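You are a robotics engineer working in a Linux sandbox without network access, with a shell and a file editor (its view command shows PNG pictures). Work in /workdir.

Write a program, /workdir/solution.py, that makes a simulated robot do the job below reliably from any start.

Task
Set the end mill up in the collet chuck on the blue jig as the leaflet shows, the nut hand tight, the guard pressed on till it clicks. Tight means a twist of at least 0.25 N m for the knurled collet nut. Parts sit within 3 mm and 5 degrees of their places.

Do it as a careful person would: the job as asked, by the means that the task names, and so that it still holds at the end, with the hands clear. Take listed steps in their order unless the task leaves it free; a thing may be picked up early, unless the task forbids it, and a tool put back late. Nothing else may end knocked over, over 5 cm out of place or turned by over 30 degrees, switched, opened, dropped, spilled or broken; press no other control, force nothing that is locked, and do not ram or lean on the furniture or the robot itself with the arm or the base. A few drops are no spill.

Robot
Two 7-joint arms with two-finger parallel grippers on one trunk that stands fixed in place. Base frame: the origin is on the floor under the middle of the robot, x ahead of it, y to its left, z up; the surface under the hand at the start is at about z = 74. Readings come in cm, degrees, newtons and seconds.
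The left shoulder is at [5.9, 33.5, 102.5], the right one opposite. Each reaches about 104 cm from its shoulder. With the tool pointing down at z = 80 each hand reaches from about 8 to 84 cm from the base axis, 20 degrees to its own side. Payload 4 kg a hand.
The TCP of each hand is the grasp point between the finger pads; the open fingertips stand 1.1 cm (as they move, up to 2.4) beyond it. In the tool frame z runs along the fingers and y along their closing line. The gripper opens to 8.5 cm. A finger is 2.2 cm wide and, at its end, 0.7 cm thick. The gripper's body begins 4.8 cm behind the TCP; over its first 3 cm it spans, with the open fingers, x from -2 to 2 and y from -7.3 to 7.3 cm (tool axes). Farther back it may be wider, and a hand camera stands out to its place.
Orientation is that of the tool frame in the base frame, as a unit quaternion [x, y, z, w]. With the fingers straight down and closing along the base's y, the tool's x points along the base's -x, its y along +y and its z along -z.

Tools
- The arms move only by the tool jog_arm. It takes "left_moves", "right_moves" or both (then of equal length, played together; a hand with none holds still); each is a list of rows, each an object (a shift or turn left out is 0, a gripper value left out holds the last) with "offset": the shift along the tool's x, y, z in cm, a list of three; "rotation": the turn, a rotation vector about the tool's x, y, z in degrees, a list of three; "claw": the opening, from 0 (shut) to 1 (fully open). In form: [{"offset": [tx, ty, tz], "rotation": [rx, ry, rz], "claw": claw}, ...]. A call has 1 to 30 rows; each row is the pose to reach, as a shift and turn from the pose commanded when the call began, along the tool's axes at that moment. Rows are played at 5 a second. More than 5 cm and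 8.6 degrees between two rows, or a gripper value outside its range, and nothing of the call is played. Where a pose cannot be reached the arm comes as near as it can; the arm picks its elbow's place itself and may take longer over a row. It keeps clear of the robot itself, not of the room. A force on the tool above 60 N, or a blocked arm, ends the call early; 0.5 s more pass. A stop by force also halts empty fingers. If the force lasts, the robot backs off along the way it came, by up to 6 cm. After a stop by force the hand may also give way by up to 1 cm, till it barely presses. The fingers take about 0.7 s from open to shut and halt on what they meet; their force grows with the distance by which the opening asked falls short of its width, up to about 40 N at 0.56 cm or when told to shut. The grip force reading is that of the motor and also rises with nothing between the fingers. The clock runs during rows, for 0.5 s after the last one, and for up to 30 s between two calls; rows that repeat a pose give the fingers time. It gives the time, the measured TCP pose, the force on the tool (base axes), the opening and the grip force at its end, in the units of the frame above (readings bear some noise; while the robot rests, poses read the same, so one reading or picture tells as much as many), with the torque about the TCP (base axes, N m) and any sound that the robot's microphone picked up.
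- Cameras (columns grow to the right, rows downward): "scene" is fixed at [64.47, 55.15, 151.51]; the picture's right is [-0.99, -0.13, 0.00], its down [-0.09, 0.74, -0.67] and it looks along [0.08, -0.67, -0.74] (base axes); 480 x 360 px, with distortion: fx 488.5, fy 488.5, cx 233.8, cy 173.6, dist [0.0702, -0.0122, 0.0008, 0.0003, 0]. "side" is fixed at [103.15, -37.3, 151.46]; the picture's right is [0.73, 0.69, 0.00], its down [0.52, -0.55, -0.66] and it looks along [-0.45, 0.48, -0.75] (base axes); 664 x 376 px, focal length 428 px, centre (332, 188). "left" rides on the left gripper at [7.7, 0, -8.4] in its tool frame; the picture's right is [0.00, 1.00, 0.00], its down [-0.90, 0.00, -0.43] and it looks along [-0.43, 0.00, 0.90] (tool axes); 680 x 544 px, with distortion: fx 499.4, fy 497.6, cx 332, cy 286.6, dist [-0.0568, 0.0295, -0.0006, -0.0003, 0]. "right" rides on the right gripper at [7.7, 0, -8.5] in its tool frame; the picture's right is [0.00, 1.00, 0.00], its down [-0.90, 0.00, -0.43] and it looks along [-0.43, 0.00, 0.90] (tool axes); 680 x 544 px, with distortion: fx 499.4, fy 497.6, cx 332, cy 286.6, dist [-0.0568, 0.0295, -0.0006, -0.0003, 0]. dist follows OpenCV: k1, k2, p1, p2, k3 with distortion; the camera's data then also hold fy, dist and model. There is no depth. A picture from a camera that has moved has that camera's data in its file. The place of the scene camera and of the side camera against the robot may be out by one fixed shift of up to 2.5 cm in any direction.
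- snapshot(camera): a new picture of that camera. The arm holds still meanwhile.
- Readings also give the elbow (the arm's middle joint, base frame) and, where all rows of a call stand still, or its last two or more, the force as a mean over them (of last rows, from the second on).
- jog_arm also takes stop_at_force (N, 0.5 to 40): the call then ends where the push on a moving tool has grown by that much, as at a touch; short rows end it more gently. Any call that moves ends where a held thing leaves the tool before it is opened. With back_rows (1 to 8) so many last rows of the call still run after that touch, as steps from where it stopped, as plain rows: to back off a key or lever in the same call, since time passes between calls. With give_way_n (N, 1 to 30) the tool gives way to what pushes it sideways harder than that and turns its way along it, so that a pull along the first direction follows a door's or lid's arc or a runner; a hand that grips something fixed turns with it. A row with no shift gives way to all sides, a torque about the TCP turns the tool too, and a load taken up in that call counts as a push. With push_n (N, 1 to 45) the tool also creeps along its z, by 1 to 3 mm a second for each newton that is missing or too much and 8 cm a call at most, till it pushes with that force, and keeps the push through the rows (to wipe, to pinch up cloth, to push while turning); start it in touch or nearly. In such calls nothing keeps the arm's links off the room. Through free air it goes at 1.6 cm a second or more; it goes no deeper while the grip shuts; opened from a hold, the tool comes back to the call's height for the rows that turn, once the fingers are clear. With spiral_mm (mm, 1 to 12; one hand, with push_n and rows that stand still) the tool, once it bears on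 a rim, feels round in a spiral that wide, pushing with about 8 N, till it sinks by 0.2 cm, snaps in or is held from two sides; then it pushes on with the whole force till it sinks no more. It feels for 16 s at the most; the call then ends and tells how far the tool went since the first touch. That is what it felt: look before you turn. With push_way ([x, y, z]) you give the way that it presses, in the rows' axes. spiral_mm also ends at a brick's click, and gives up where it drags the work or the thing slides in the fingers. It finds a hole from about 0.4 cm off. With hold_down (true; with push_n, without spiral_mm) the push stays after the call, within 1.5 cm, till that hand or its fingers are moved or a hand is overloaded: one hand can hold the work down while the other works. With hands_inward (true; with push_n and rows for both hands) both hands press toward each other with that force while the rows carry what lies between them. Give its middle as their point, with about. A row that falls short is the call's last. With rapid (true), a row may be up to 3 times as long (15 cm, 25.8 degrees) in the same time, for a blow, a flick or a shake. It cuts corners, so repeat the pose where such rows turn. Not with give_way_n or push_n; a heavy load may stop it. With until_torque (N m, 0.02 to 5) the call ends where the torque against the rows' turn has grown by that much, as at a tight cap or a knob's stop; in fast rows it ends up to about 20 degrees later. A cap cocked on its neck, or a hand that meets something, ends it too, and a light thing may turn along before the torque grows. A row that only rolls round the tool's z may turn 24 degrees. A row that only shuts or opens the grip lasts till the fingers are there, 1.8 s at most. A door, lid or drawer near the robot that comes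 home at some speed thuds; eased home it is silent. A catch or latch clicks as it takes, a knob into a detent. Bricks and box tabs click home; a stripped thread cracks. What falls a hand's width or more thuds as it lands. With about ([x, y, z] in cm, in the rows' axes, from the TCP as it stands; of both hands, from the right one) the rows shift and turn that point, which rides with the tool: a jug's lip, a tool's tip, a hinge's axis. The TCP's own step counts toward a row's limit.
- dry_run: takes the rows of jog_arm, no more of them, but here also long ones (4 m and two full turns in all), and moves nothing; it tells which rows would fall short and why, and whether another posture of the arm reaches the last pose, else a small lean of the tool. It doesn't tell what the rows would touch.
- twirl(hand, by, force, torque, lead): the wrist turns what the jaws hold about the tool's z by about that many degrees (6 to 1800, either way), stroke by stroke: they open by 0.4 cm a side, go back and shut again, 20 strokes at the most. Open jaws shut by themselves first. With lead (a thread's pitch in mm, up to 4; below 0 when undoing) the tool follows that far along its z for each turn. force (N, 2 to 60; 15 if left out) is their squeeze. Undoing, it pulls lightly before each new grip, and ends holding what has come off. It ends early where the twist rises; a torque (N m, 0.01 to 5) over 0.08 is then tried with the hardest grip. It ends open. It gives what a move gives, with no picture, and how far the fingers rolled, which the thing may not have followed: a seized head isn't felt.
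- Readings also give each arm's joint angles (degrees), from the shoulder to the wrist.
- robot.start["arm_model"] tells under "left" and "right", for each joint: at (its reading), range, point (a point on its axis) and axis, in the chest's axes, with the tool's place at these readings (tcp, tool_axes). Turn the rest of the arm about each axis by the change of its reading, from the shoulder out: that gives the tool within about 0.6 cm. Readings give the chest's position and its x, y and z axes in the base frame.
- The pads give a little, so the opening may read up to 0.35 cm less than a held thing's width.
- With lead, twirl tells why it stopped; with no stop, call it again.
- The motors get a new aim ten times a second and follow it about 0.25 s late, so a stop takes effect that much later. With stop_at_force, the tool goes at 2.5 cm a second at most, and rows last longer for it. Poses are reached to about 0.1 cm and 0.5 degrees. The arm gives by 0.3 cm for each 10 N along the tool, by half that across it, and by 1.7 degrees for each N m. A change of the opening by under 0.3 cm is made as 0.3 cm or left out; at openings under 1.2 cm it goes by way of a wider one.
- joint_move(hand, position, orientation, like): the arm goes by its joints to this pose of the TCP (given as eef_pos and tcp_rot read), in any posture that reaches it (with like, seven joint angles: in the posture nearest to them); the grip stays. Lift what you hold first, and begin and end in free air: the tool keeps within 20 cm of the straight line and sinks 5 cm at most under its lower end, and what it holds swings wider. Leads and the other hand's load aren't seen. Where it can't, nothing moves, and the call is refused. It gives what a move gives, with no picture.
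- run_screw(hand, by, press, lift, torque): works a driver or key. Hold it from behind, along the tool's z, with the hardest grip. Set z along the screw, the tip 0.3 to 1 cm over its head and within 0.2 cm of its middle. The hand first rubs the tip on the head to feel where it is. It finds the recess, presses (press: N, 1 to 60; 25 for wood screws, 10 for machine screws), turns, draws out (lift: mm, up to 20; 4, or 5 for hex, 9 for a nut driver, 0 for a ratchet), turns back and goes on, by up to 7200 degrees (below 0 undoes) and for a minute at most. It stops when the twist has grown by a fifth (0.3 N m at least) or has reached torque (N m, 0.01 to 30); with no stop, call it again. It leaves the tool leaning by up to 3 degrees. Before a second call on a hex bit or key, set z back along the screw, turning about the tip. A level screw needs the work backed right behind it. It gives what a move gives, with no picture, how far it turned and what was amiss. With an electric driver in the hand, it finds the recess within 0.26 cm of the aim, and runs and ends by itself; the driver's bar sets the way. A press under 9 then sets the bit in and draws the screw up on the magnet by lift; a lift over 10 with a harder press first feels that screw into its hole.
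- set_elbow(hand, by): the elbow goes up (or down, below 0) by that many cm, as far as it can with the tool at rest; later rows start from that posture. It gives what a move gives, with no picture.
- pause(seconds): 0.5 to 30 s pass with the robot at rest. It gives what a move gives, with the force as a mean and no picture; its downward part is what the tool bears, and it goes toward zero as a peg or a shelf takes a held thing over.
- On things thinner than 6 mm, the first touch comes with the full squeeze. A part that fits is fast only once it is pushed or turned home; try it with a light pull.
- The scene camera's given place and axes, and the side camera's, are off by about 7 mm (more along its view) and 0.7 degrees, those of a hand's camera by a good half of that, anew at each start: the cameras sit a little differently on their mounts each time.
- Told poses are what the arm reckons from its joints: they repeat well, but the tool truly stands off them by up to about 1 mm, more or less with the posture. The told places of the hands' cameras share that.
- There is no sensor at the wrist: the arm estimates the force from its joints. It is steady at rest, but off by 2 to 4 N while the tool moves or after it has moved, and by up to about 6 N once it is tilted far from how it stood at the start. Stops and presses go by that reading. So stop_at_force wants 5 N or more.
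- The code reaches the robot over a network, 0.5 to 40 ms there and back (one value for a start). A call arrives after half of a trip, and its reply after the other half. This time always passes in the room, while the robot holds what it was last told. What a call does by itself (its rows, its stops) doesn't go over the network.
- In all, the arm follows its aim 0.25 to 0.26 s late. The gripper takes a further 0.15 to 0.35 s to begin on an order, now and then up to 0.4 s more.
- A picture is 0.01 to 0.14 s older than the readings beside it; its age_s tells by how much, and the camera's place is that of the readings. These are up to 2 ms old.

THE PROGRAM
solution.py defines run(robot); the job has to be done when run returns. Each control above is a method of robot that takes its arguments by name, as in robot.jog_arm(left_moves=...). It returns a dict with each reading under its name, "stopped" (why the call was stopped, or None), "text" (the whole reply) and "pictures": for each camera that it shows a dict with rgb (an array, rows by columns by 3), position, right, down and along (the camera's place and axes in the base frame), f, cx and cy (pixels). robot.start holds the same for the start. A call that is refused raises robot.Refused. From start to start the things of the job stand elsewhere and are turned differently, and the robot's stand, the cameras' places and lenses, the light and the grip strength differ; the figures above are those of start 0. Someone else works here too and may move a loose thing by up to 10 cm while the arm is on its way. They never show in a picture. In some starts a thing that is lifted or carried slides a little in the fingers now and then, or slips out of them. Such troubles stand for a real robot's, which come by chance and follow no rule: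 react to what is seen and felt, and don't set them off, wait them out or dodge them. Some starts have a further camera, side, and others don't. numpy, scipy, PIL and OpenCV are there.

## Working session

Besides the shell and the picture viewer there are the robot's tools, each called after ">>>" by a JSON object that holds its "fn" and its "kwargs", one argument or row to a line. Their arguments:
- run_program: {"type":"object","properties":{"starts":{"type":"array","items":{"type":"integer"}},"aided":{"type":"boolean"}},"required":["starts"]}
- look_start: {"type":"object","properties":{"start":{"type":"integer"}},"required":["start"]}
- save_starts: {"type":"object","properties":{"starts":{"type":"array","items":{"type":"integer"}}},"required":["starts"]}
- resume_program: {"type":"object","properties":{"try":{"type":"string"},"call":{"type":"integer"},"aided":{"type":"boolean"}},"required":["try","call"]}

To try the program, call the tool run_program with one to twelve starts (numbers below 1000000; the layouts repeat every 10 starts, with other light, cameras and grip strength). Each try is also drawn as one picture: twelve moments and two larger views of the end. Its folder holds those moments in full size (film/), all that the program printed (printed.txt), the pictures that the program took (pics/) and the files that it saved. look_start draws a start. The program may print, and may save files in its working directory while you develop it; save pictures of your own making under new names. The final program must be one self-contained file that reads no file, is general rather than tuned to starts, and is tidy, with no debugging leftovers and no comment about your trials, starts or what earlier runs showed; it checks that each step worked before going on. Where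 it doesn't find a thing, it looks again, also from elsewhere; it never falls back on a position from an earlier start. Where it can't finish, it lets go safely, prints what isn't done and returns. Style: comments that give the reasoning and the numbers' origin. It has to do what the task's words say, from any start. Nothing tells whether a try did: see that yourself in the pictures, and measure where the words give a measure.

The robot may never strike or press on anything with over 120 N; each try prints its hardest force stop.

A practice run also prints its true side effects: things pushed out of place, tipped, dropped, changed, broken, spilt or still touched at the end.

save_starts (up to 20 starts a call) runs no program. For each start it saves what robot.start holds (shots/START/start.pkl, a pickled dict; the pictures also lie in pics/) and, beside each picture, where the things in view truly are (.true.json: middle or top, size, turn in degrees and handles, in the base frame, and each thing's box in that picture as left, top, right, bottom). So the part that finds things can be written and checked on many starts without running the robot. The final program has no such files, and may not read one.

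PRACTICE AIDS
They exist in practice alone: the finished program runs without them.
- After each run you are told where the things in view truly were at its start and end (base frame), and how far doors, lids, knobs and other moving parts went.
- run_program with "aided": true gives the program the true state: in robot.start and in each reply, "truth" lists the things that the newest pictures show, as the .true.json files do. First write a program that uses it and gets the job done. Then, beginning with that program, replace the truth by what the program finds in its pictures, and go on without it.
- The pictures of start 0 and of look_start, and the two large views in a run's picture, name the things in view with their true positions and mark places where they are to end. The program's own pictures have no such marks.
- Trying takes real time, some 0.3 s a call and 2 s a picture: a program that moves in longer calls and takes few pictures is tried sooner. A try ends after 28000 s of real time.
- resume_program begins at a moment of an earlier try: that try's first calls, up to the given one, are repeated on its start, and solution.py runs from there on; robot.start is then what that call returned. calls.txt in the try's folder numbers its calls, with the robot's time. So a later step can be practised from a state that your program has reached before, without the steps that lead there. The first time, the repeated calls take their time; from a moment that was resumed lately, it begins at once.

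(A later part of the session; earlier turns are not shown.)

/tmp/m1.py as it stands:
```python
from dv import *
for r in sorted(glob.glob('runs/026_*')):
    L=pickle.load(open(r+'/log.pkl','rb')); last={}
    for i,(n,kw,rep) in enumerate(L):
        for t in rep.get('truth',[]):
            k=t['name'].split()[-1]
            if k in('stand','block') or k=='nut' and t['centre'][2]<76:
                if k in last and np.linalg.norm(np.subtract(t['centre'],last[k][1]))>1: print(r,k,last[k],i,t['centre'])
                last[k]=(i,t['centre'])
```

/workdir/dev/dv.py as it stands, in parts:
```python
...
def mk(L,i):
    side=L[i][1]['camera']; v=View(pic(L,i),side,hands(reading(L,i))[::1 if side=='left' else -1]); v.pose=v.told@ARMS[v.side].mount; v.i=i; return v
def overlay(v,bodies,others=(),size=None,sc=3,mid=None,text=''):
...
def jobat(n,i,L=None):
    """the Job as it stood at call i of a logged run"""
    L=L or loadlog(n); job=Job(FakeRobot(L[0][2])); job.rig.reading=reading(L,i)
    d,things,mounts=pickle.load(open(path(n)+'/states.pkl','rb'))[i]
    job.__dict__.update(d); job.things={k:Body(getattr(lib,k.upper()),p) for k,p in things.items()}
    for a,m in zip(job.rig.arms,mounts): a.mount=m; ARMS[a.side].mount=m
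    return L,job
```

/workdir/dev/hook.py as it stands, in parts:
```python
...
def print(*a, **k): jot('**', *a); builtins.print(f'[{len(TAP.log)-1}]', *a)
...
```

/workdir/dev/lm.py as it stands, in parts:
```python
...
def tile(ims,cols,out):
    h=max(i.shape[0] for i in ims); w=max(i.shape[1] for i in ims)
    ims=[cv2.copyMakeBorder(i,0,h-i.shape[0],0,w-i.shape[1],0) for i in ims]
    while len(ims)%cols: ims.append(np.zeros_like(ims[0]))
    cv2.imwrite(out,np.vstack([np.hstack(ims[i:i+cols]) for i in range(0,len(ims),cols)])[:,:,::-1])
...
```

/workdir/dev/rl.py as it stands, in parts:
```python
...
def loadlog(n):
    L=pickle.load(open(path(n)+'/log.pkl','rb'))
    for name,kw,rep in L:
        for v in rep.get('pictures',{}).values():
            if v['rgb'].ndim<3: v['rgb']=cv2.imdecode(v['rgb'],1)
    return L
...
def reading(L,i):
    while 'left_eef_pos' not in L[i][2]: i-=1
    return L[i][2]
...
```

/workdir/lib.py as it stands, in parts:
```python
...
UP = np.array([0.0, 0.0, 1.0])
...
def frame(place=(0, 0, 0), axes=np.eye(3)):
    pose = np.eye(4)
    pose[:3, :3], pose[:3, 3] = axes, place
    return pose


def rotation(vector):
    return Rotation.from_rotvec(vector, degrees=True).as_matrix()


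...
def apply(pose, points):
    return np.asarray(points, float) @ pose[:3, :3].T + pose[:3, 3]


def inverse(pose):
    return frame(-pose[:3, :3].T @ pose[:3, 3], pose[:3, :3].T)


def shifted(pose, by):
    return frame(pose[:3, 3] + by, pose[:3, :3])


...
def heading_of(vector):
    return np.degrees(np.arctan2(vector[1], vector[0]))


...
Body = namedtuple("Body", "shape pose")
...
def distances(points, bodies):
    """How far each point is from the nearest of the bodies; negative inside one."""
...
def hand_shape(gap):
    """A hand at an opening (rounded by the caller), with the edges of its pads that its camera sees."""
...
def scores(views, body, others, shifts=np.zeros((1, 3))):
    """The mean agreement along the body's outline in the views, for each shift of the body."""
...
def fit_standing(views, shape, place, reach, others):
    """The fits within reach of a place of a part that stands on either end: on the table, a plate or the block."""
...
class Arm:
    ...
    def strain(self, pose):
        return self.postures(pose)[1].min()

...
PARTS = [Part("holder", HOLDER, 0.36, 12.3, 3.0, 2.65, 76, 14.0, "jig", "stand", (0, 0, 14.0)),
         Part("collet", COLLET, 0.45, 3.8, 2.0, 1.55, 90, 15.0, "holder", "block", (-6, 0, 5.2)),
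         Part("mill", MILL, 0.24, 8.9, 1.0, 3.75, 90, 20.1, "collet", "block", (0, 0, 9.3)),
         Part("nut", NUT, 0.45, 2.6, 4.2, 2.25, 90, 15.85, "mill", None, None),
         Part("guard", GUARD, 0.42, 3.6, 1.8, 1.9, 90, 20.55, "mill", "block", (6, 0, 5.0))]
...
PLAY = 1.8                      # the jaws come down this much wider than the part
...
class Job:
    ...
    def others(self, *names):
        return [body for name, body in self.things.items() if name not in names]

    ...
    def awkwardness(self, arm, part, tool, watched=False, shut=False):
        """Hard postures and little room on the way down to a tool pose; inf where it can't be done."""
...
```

```bash
cd /workdir
sed -i 's/026/028/' /tmp/m1.py; ./py /tmp/m1.py; grep -n -B3 -A3 'no longer' runs/028_start22/notes.txt | cut -c1-170; sed -n 265,275p runs/028_start22/calls.txt; grep 'guard candidate' runs/028_start22/notes.txt | cut -c1-110 | head -30
cat > /tmp/h1.py <<'E'
from dv import *
L,job=jobat('runs/028_start21',95)
arm=job.rig.left; P=PARTS[0]
pose=frame((72.94,2.05,97.92),rotation([0,0,5.6])); held=inverse(arm.pose)@pose
print(arm.pose, held)
seat=job.seat(P)
for spin in range(0,360,15):
    t=shifted(seat@frame(axes=rotation(spin*UP)),.7*UP)@inverse(held)
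    pts=apply(t,hand_shape(P.width+PLAY).skin)
    print(spin,round(heading_of(t[:3,2])),round(arm.strain(t),1),round(arm.strain(shifted(t,18*UP)),1),round(distances(pts,job.others('holder')).min(),2),round(job.awkwardness(arm,P,t),1))
E
./py /tmp/h1.py
```

```text
runs/028_start22 nut (271, [65.1, -18.5, 75.3]) 272 [60.7, -21.9, 75.3]
runs/028_start22 nut (288, [60.7, -22.0, 75.3]) 291 [60.2, -17.2, 75.3]
runs/028_start23 stand (350, [59.1, 9.0, 78.4]) 351 [59.9, 7.3, 78.4]
165-[267 970s] nut measured 0.90 @[ 65.01 -18.49  76.8 ] yaw -0.0 axis [ 0. -0.]   T [65.1, -18.5, 75.3] -63.0 0 [74.0, 76.6]
166-[267 973s] plan 9.14 right -0.01 @[ 64.5  -18.49  77.08] yaw -0.0 axis [ 0.42 -0.   -0.91] then @[72.72  1.55 90.04] yaw 59.9 axis [ 0.21  0.37 -0.91]
167-[273 987s] nut measured 0.02 @[ 65.32 -18.04  76.8 ] yaw -5.6 axis [ 0. -0.]   T [60.7, -21.9, 75.3] -65.0 0 [74.0, 76.6]
168:** To put the nut in place: the nut is no longer where it was.
169-[277 996s] stand surveyed 0.00 @[73.47 -8.71 74.  ] yaw 0.5 axis [-0. -0.]   T [61.1, 11.9, 78.4] -113.0 0 [74.0, 82.8]
170-[277 996s] block surveyed 0.93 @[ 72.7  -16.84  73.92] yaw 85.5 axis [ 0. -0.]   T [72.8, -16.9, 75.3] -94.0 0 [74.0, 76.6]
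171-[277 997s] nut surveyed 0.88 @[ 60.59 -21.84  76.64] yaw 5.6 axis [0. 0.]   T [60.7, -21.9, 75.3] -65.0 0 [74.0, 76.6]
265 821.2 s joint_move
266 822.1 s jog_arm
267 822.1 s snapshot
268 827.8 s jog_arm
269 828.6 s jog_arm
270 829.3 s jog_arm
271 830.1 s jog_arm
272 834.4 s jog_arm
273 834.4 s snapshot
274 836.6 s jog_arm
275 838.2 s joint_move
[433 1721s] guard candidate 0.83 [ 72.51 -19.69  78.37] [-0.  0.  1.]   T [72.5, -19.8, 78.4] -85.0 0 [76.6, 8
[433 1721s] guard candidate 0.68 [ 72.48 -19.8   78.31] [ 0.  0. -1.]   T [72.5, -19.8, 78.4] -85.0 0 [76.6, 8
[433 1721s] guard candidate 0.53 [ 72.03 -22.71  77.21] [ 0.01 -0.    1.  ]   T [72.5, -19.8, 78.4] -85.0 0 [7
[442 1792s] guard candidate 0.35 [ 72.13 -22.68  77.34] [-0.01  0.01  1.  ]   T [72.5, -19.8, 78.4] -85.0 0 [7
[442 1792s] guard candidate 0.33 [ 72.13 -22.27  77.75] [ 0.09  1.   -0.01]   T [72.5, -19.8, 78.4] -85.0 0 [7
[442 1792s] guard candidate 0.32 [ 72.11 -22.76  77.69] [-0.02  0.09  1.  ]   T [72.5, -19.8, 78.4] -85.0 0 [7
[452 1862s] guard candidate 0.39 [ 72.48 -20.36  78.59] [-0.06  0.45  0.89]   T [72.5, -19.8, 78.4] -85.0 0 [7
[452 1862s] guard candidate 0.34 [ 72.03 -22.85  78.38] [-0. -0.  1.]   T [72.5, -19.8, 78.4] -85.0 0 [76.6, 8
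[452 1862s] guard candidate 0.33 [ 71.99 -22.83  78.29] [ 0.  0. -1.]   T [72.5, -19.8, 78.4] -85.0 0 [76.6, 8
[458 1912s] guard candidate 0.83 [ 72.48 -19.79  78.42] [-0.  0.  1.]   T [72.5, -19.8, 78.4] -85.0 0 [76.6, 8
[458 1912s] guard candidate 0.71 [ 72.47 -19.8   78.26] [ 0. -0. -1.]   T [72.5, -19.8, 78.4] -85.0 0 [76.6, 8
[458 1912s] guard candidate 0.48 [ 72.15 -22.82  76.9 ] [-0.04 -0.64  0.76]   T [72.5, -19.8, 78.4] -85.0 0 [7
[464 1959s] guard candidate 0.77 [ 72.44 -19.79  78.4 ] [-0.  0.  1.]   T [72.5, -19.8, 78.4] -85.0 0 [76.6, 8
[464 1959s] guard candidate 0.67 [ 72.42 -19.82  78.26] [-0. -0. -1.]   T [72.5, -19.8, 78.4] -85.0 0 [76.6, 8
[464 1959s] guard candidate 0.37 [ 71.47 -23.05  76.88] [-0.49 -0.27  0.83]   T [72.5, -19.8, 78.4] -85.0 0 [7
[470 1999s] guard candidate 0.43 [ 72.02 -23.02  76.94] [-0.39 -0.16  0.91]   T [72.5, -19.8, 78.4] -85.0 0 [7
[470 1999s] guard candidate 0.10 [ 47.18 -24.56  75.8 ] [-0.  0. -1.]   T [72.5, -19.8, 78.4] -85.0 0 [76.6, 8
[470 1999s] guard candidate 0.10 [ 49.62 -43.7   75.8 ] [ 0. -0.  1.]   T [72.5, -19.8, 78.4] -85.0 0 [76.6, 8
[478 2029s] guard candidate 0.63 [ 72.21 -20.99  77.19] [0.04 0.26 0.96]   T [72.5, -19.8, 78.4] -85.0 0 [76.6
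[478 2029s] guard candidate 0.32 [85.47  0.74 74.95] [-0.35  0.94 -0.  ]   T [72.5, -19.8, 78.4] -85.0 0 [76.6
[478 2029s] guard candidate 0.28 [86.72 -2.55 74.91] [-0.3   0.95 -0.  ]   T [72.5, -19.8, 78.4] -85.0 0 [76.6
[490 2078s] guard candidate 0.30 [85.86  1.02 74.91] [-0.34  0.94 -0.  ]   T [72.5, -19.8, 78.4] -85.0 0 [76.6
[490 2078s] guard candidate 0.25 [86.68  0.28 74.91] [ 0.97  0.24 -0.  ]   T [72.5, -19.8, 78.4] -85.0 0 [76.6
[490 2078s] guard candidate 0.23 [87.41 -1.7  74.9 ] [0.97 0.24 0.  ]   T [72.5, -19.8, 78.4] -85.0 0 [76.6, 8
[495 2099s] guard candidate 0.39 [62.37  7.05 74.9 ] [-0.91  0.42  0.  ]   T [72.5, -19.8, 78.4] -85.0 0 [76.6
[495 2099s] guard candidate 0.27 [63.62  7.88 74.89] [0.3  0.95 0.  ]   T [72.5, -19.8, 78.4] -85.0 0 [76.6, 8
[495 2099s] guard candidate 0.26 [56.08  9.91 74.9 ] [-0.97  0.26 -0.  ]   T [72.5, -19.8, 78.4] -85.0 0 [76.6
[524 2211s] guard candidate 0.82 [ 72.71 -19.75  78.38] [-0. -0.  1.]   T [72.7, -19.8, 78.4] -84.0 0 [76.6, 8
[524 2211s] guard candidate 0.68 [ 72.67 -19.99  78.42] [ 0.  0. -1.]   T [72.7, -19.8, 78.4] -84.0 0 [76.6, 8
[524 2211s] guard candidate 0.50 [ 72.12 -22.83  77.44] [-0.    0.12  0.99]   T [72.7, -19.8, 78.4] -84.0 0 [7
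[[ 0.12 -0.99  0.08 72.96]
 [-0.81 -0.14 -0.57  2.5 ]
 [ 0.57  0.01 -0.82 98.02]
 [ 0.    0.    0.    1.  ]] [[ 0.04 -0.82  0.57  0.3 ]
 [-1.   -0.05  0.01  0.08]
 [ 0.02 -0.57 -0.82  0.34]
 [ 0.    0.    0.    1.  ]]
0 -88 0.0 inf 3.5 inf
15 -73 0.0 0.0 3.19 1.8
30 -58 0.0 0.0 2.92 1.6
45 -43 0.3 0.0 2.72 1.8
60 -28 0.3 0.1 2.59 1.9
75 -13 0.3 0.2 2.56 1.9
90 2 0.3 0.2 2.56 2.2
105 17 0.3 0.2 2.57 2.4
120 32 1.6 inf 2.64 inf
135 47 inf inf 2.77 inf
150 62 inf inf 2.99 inf
165 77 inf inf 3.26 inf
180 92 inf inf 3.5 inf
195 107 inf inf 3.19 inf
210 122 inf inf 2.92 inf
225 137 inf inf 2.72 inf
240 152 inf inf 2.59 inf
255 167 inf inf 2.56 inf
270 -178 inf inf 2.56 inf
285 -163 inf inf 2.57 inf
300 -148 inf inf 2.64 inf
315 -133 inf inf 2.77 inf
330 -118 inf inf 2.99 inf
345 -103 inf inf 3.26 inf
```

View /workdir/runs/028_start23/film.png

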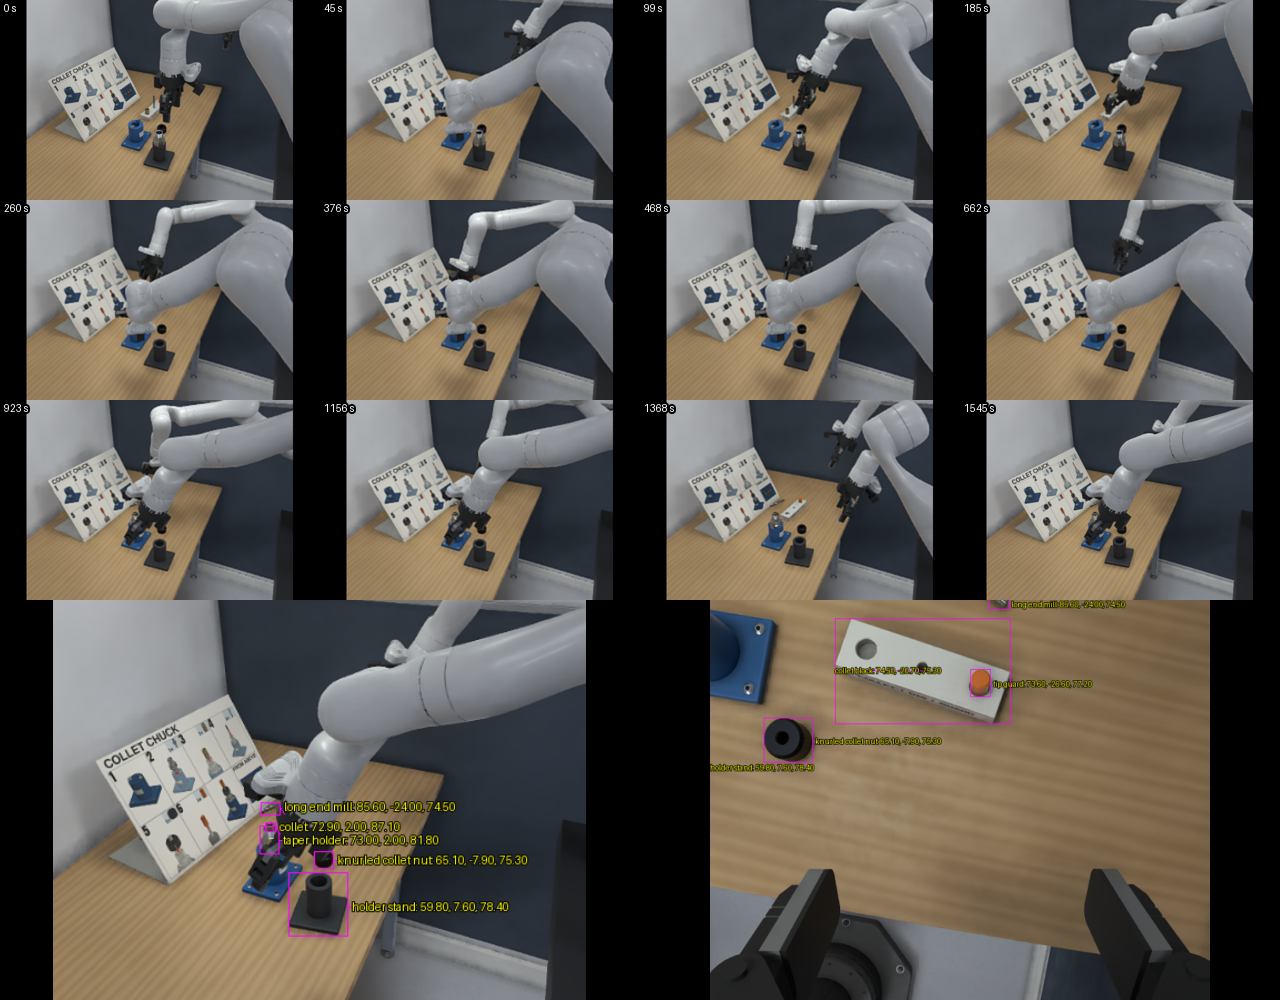

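```bash
cd /workdir && sed -n 433,443p runs/028_start22/calls.txt | tr '\n' ';'; cat > /tmp/g1.py <<'E'
from dv import *
L,job=jobat('runs/028_start22',442)
idx=[i for i in range(434,443) if L[i][0]=='snapshot']; print(idx)
V=[mk(L,i) for i in idx]; P=PARTS[4]; O=job.others()
for p,s in fit_standing(V,P.shape,np.array([72.51,-19.69]),2,O): print(apply(p,P.shape.middle),p[:3,2],s)
p=frame((72.5,-19.8,80.2)); print([scores([v],Body(P.shape,p),O) for v in V])
tile([overlay(v,[Body(P.shape,p)],O,size=300,sc=1.6) for v in V],3,'/tmp/a.png')
L=loadlog('runs/028_start23')
for i in range(344,356):
    r=reading(L,i); print(i,L[i][0],L[i][1].get('hand') or list(L[i][1])[:1],r['left_eef_pos'],r['right_eef_pos'],r['left_ft_force'],r.get('stopped'))
E
./py /tmp/g1.py; grep -n -E '^\[(3[2-9][0-9]|40)|>> 3[2-9]' runs/028_start23/notes.txt | cut -c1-200 | head -40
```

```text
433 1197.7 s snapshot;434 1212.8 s jog_arm;435 1216.8 s joint_move;436 1216.8 s snapshot;437 1222.0 s joint_move;438 1222.1 s snapshot;439 1223.2 s jog_arm;440 1235.2 s joint_move;441 1236.1 s jog_arm;442 1236.1 s snapshot;443 1253.6 s jog_arm;[436, 438, 442]
[array([0.75]), array([0.78]), array([0.73])]
344 jog_arm ['left_moves'] [48.68, 8.02, 90.26] [58.02, -27.02, 101.95] [0.2, -1.4, -0.8] None
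345 snapshot ['camera'] [48.68, 8.02, 90.26] [58.02, -27.02, 101.95] [0.2, -1.4, -0.8] None
346 jog_arm ['left_moves'] [48.72, 8.11, 96.32] [58.02, -27.01, 101.94] [0.9, -0.7, -1.1] None
347 joint_move left [55.68, 5.64, 96.24] [58.02, -27.02, 101.95] [0.4, -0.6, -0.1] None
348 jog_arm ['left_moves'] [55.7, 5.71, 91.55] [58.02, -27.02, 101.94] [0.2, -1.2, 1.0] None
349 jog_arm ['left_moves'] [55.69, 5.74, 91.6] [58.02, -27.02, 101.95] [0.5, -1.7, 1.0] None
350 jog_arm ['left_moves'] [55.69, 5.56, 77.76] [58.01, -27.02, 101.95] [0.0, -1.8, 1.3] None
351 jog_arm ['left_moves'] [56.93, 3.42, 77.76] [58.01, -27.01, 101.95] [0.7, -2.4, 2.0] stopped in row 7 (left hand): the force on the tool changed by as much as was asked; the commanded pose now lies on the row's line, as far along as the tool got
352 jog_arm ['left_moves'] [56.74, 3.79, 77.75] [58.01, -27.02, 101.95] [0.9, -2.8, 3.4] None
353 jog_arm ['left_moves'] [56.63, 3.81, 95.59] [58.02, -27.02, 101.95] [1.3, -1.6, -1.2] None
354 joint_move left [52.57, 4.21, 99.92] [58.02, -27.01, 101.94] [2.3, -2.0, -1.1] None
355 jog_arm ['left_moves'] [52.58, 4.2, 99.92] [58.02, -27.02, 101.95] [2.3, -2.0, -1.2] None
15:[40 89s] stand measured 0.88 @[59.29  8.93 73.97] yaw 3.4 axis [-0.  0.]   T [59.3, 8.9, 78.4] -87.0 0 [74.0, 82.8]
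16:[40 90s] holder measured 0.88 @[59.25  8.93 87.97] yaw -51.2 axis [-0.2 -0. ]   T [59.3, 8.9, 81.8] -52.0 0 [75.7, 88.0]
242:[321 1636s] stand surveyed 0.80 @[59.18  9.03 74.04] yaw 3.5 axis [-0. -0.]   T [59.1, 9.0, 78.4] -87.0 0 [74.0, 82.8]
243:[321 1637s] block surveyed 0.91 @[ 74.58 -20.58  73.99] yaw 81.1 axis [ 0. -0.]   T [74.5, -20.7, 75.3] -99.0 0 [74.0, 76.6]
244:[321 1637s] nut surveyed 0.84 @[65.21 -7.82 76.62] yaw 2.8 axis [0. 0.]   T [65.1, -7.9, 75.3] -117.0 0 [74.0, 76.6]
245:[324 1664s] mill candidate 0.73 [73.08 -3.44 74.51] [ 1. -0.  0.]   T [85.6, -24.0, 74.5] 153.0 90 [73.9, 75.1]
246:[324 1664s] mill candidate 0.68 [59.32  4.24 74.62] [1.   0.07 0.  ]   T [85.6, -24.0, 74.5] 153.0 90 [73.9, 75.1]
247:[324 1664s] mill candidate 0.62 [60.08  3.9  74.94] [1.   0.07 0.  ]   T [85.6, -24.0, 74.5] 153.0 90 [73.9, 75.1]
248:[327 1687s] stand surveyed 0.81 @[59.27  8.96 74.11] yaw 3.5 axis [ 0. -0.]   T [59.1, 9.0, 78.4] -87.0 0 [74.0, 82.8]
249:[327 1688s] block surveyed 0.92 @[ 74.63 -20.6   74.01] yaw 81.2 axis [-0. -0.]   T [74.5, -20.7, 75.3] -99.0 0 [74.0, 76.6]
250:[327 1688s] nut surveyed 0.77 @[65.25 -7.87 76.6 ] yaw 0.0 axis [0. 0.]   T [65.1, -7.9, 75.3] -117.0 0 [74.0, 76.6]
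251:[334 1722s] mill candidate 0.05 [74.99 -3.2  79.46] [-0.  0.  1.]   T [85.6, -24.0, 74.5] 153.0 90 [73.9, 75.1]
252:[334 1722s] mill candidate 0.05 [75.   -3.19 79.45] [ 0. -0. -1.]   T [85.6, -24.0, 74.5] 153.0 90 [73.9, 75.1]
253:[338 1744s] stand surveyed 0.87 @[59.17  9.11 74.  ] yaw 3.3 axis [-0.  0.]   T [59.1, 9.0, 78.4] -87.0 0 [74.0, 82.8]
254:[338 1744s] block surveyed 0.36 @[51.29  9.34 74.  ] yaw 90.0 axis [-0.  0.]   T [74.5, -20.7, 75.3] -99.0 0 [74.0, 76.6]
255:[338 1745s] nut surveyed 0.84 @[65.19 -7.82 76.61] yaw -2.8 axis [-0.  0.]   T [65.1, -7.9, 75.3] -117.0 0 [74.0, 76.6]
256:[345 1777s] mill candidate 0.39 [58.67  3.59 75.13] [ 1.    0.06 -0.01]   T [85.6, -24.0, 74.5] 153.0 90 [73.9, 75.1]
257:[345 1777s] mill candidate 0.39 [58.68  3.59 75.13] [ 1.    0.06 -0.01]   T [85.6, -24.0, 74.5] 153.0 90 [73.9, 75.1]
258:[345 1777s] mill candidate 0.34 [59.95  3.66 75.12] [ 1.    0.06 -0.  ]   T [85.6, -24.0, 74.5] 153.0 90 [73.9, 75.1]
259:[345 1777s] mill found 0.39 @[54.23  3.31 75.16] yaw 3.6 axis [-1.   -0.06  0.01] [58.67  3.59 75.13] False   T [85.6, -24.0, 74.5] 153.0 90 [73.9, 75.1]
260:[345 1788s] mill nudge @[55.68  5.67 77.6 ] yaw 30.0 axis [ 0.22  0.13 -0.97] @[58.43  0.91 77.6 ] yaw 30.0 axis [ 0.22  0.13 -0.97]   T [85.6, -24.0, 74.5] 153.0 90 [73.9, 75.1]
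261:   >> 351 ['stopped in row 7 (left hand): the force on the tool changed by as much as was asked']
262:[356 1841s] stand surveyed 0.87 @[59.82  7.68 74.01] yaw 9.1 axis [-0.  0.]   T [59.8, 7.6, 78.4] -81.0 0 [74.0, 82.8]
263:[356 1842s] block surveyed 0.40 @[51.1   8.62 74.  ] yaw 90.1 axis [-0.  0.]   T [74.5, -20.7, 75.3] -99.0 0 [74.0, 76.6]
264:[356 1842s] nut surveyed 0.83 @[65.19 -7.84 76.61] yaw 5.6 axis [-0.  0.]   T [65.1, -7.9, 75.3] -117.0 0 [74.0, 76.6]
265:[359 1871s] mill candidate 0.51 [59.73  3.02 74.56] [ 0.99  0.13 -0.03]   T [85.6, -24.0, 74.5] 153.0 90 [73.9, 75.1]
266:[359 1871s] mill candidate 0.49 [60.05  3.   74.55] [0.99 0.11 0.03]   T [85.6, -24.0, 74.5] 153.0 90 [73.9, 75.1]
267:[359 1871s] mill candidate 0.48 [54.51  6.1  75.25] [-0.15  0.99 -0.01]   T [85.6, -24.0, 74.5] 153.0 90 [73.9, 75.1]
268:[362 1895s] stand surveyed 0.88 @[59.81  7.66 73.97] yaw 9.0 axis [-0.  0.]   T [59.8, 7.6, 78.4] -81.0 0 [74.0, 82.8]
269:[362 1895s] block surveyed 0.35 @[70.68  4.89 74.  ] yaw 90.1 axis [-0.  0.]   T [74.5, -20.7, 75.3] -99.0 0 [74.0, 76.6]
270:[362 1896s] nut surveyed 0.86 @[65.17 -7.84 76.61] yaw -2.8 axis [-0.  0.]   T [65.1, -7.9, 75.3] -117.0 0 [74.0, 76.6]
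271:[369 1925s] mill candidate 0.41 [60.71  2.89 74.43] [ 0.99  0.15 -0.  ]   T [85.6, -24.0, 74.5] 153.0 90 [73.9, 75.1]
272:[369 1925s] mill candidate 0.34 [58.37  2.72 74.61] [0.98 0.18 0.  ]   T [85.6, -24.0, 74.5] 153.0 90 [73.9, 75.1]
273:[369 1925s] mill candidate 0.31 [60.12  2.03 75.03] [ 0.99  0.16 -0.  ]   T [85.6, -24.0, 74.5] 153.0 90 [73.9, 75.1]
274:[369 1925s] mill found 0.41 @[65.11  3.55 74.43] yaw -159.6 axis [ 0.99  0.15 -0.  ] [60.71  2.89 74.43] False   T [85.6, -24.0, 74.5] 153.0 90 [73.9, 75.1]
276:[373 1951s] stand surveyed 0.86 @[59.8   7.68 73.95] yaw 9.0 axis [-0.  0.]   T [59.8, 7.6, 78.4] -81.0 0 [74.0, 82.8]
277:[373 1952s] block surveyed 0.49 @[ 75.31 -15.59  73.97] yaw 81.2 axis [ 0. -0.]   T [74.5, -20.7, 75.3] -99.0 0 [74.0, 76.6]
278:[373 1952s] nut surveyed 0.84 @[65.17 -7.82 76.61] yaw -2.8 axis [-0.  0.]   T [65.1, -7.9, 75.3] -117.0 0 [74.0, 76.6]
279:[376 1973s] mill candidate 0.34 [61.11  2.62 75.56] [ 0.99  0.16 -0.  ]   T [85.6, -24.0, 74.5] 153.0 90 [73.9, 75.1]
280:[376 1973s] mill candidate 0.28 [62.36  2.82 75.56] [ 0.99  0.16 -0.01]   T [85.6, -24.0, 74.5] 153.0 90 [73.9, 75.1]
```

View /tmp/a.png

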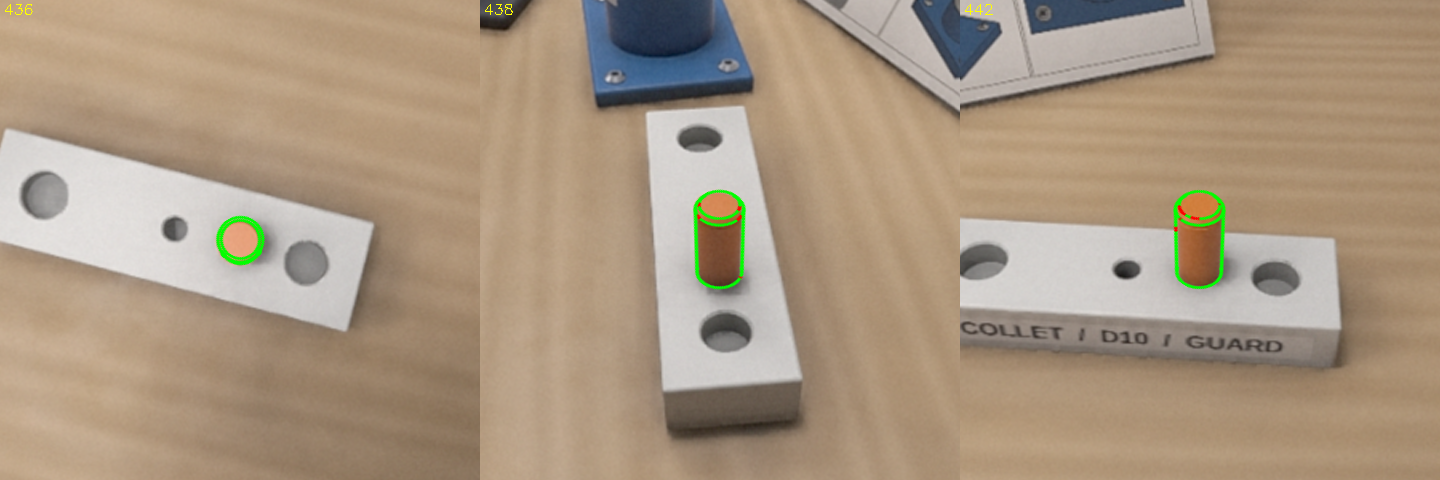

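```bash
cd /workdir && wc -l src/*.py && cat build.sh
```

```text
  114 src/10_head.py
  141 src/20_shapes.py
   64 src/30_things.py
  375 src/40_vision.py
  211 src/50_arm.py
  670 src/60_job.py
 1575 total
#!/bin/bash
# ./build.sh            final program;  ./build.sh dev [experiment.py]   with logging hook
cd /workdir
cat src/*.py > lib.py
if [ "$1" = dev ]; then cat lib.py $2 dev/hook.py > solution.py; else cp lib.py solution.py; fi
python3 -m py_compile solution.py && wc -l solution.py
```

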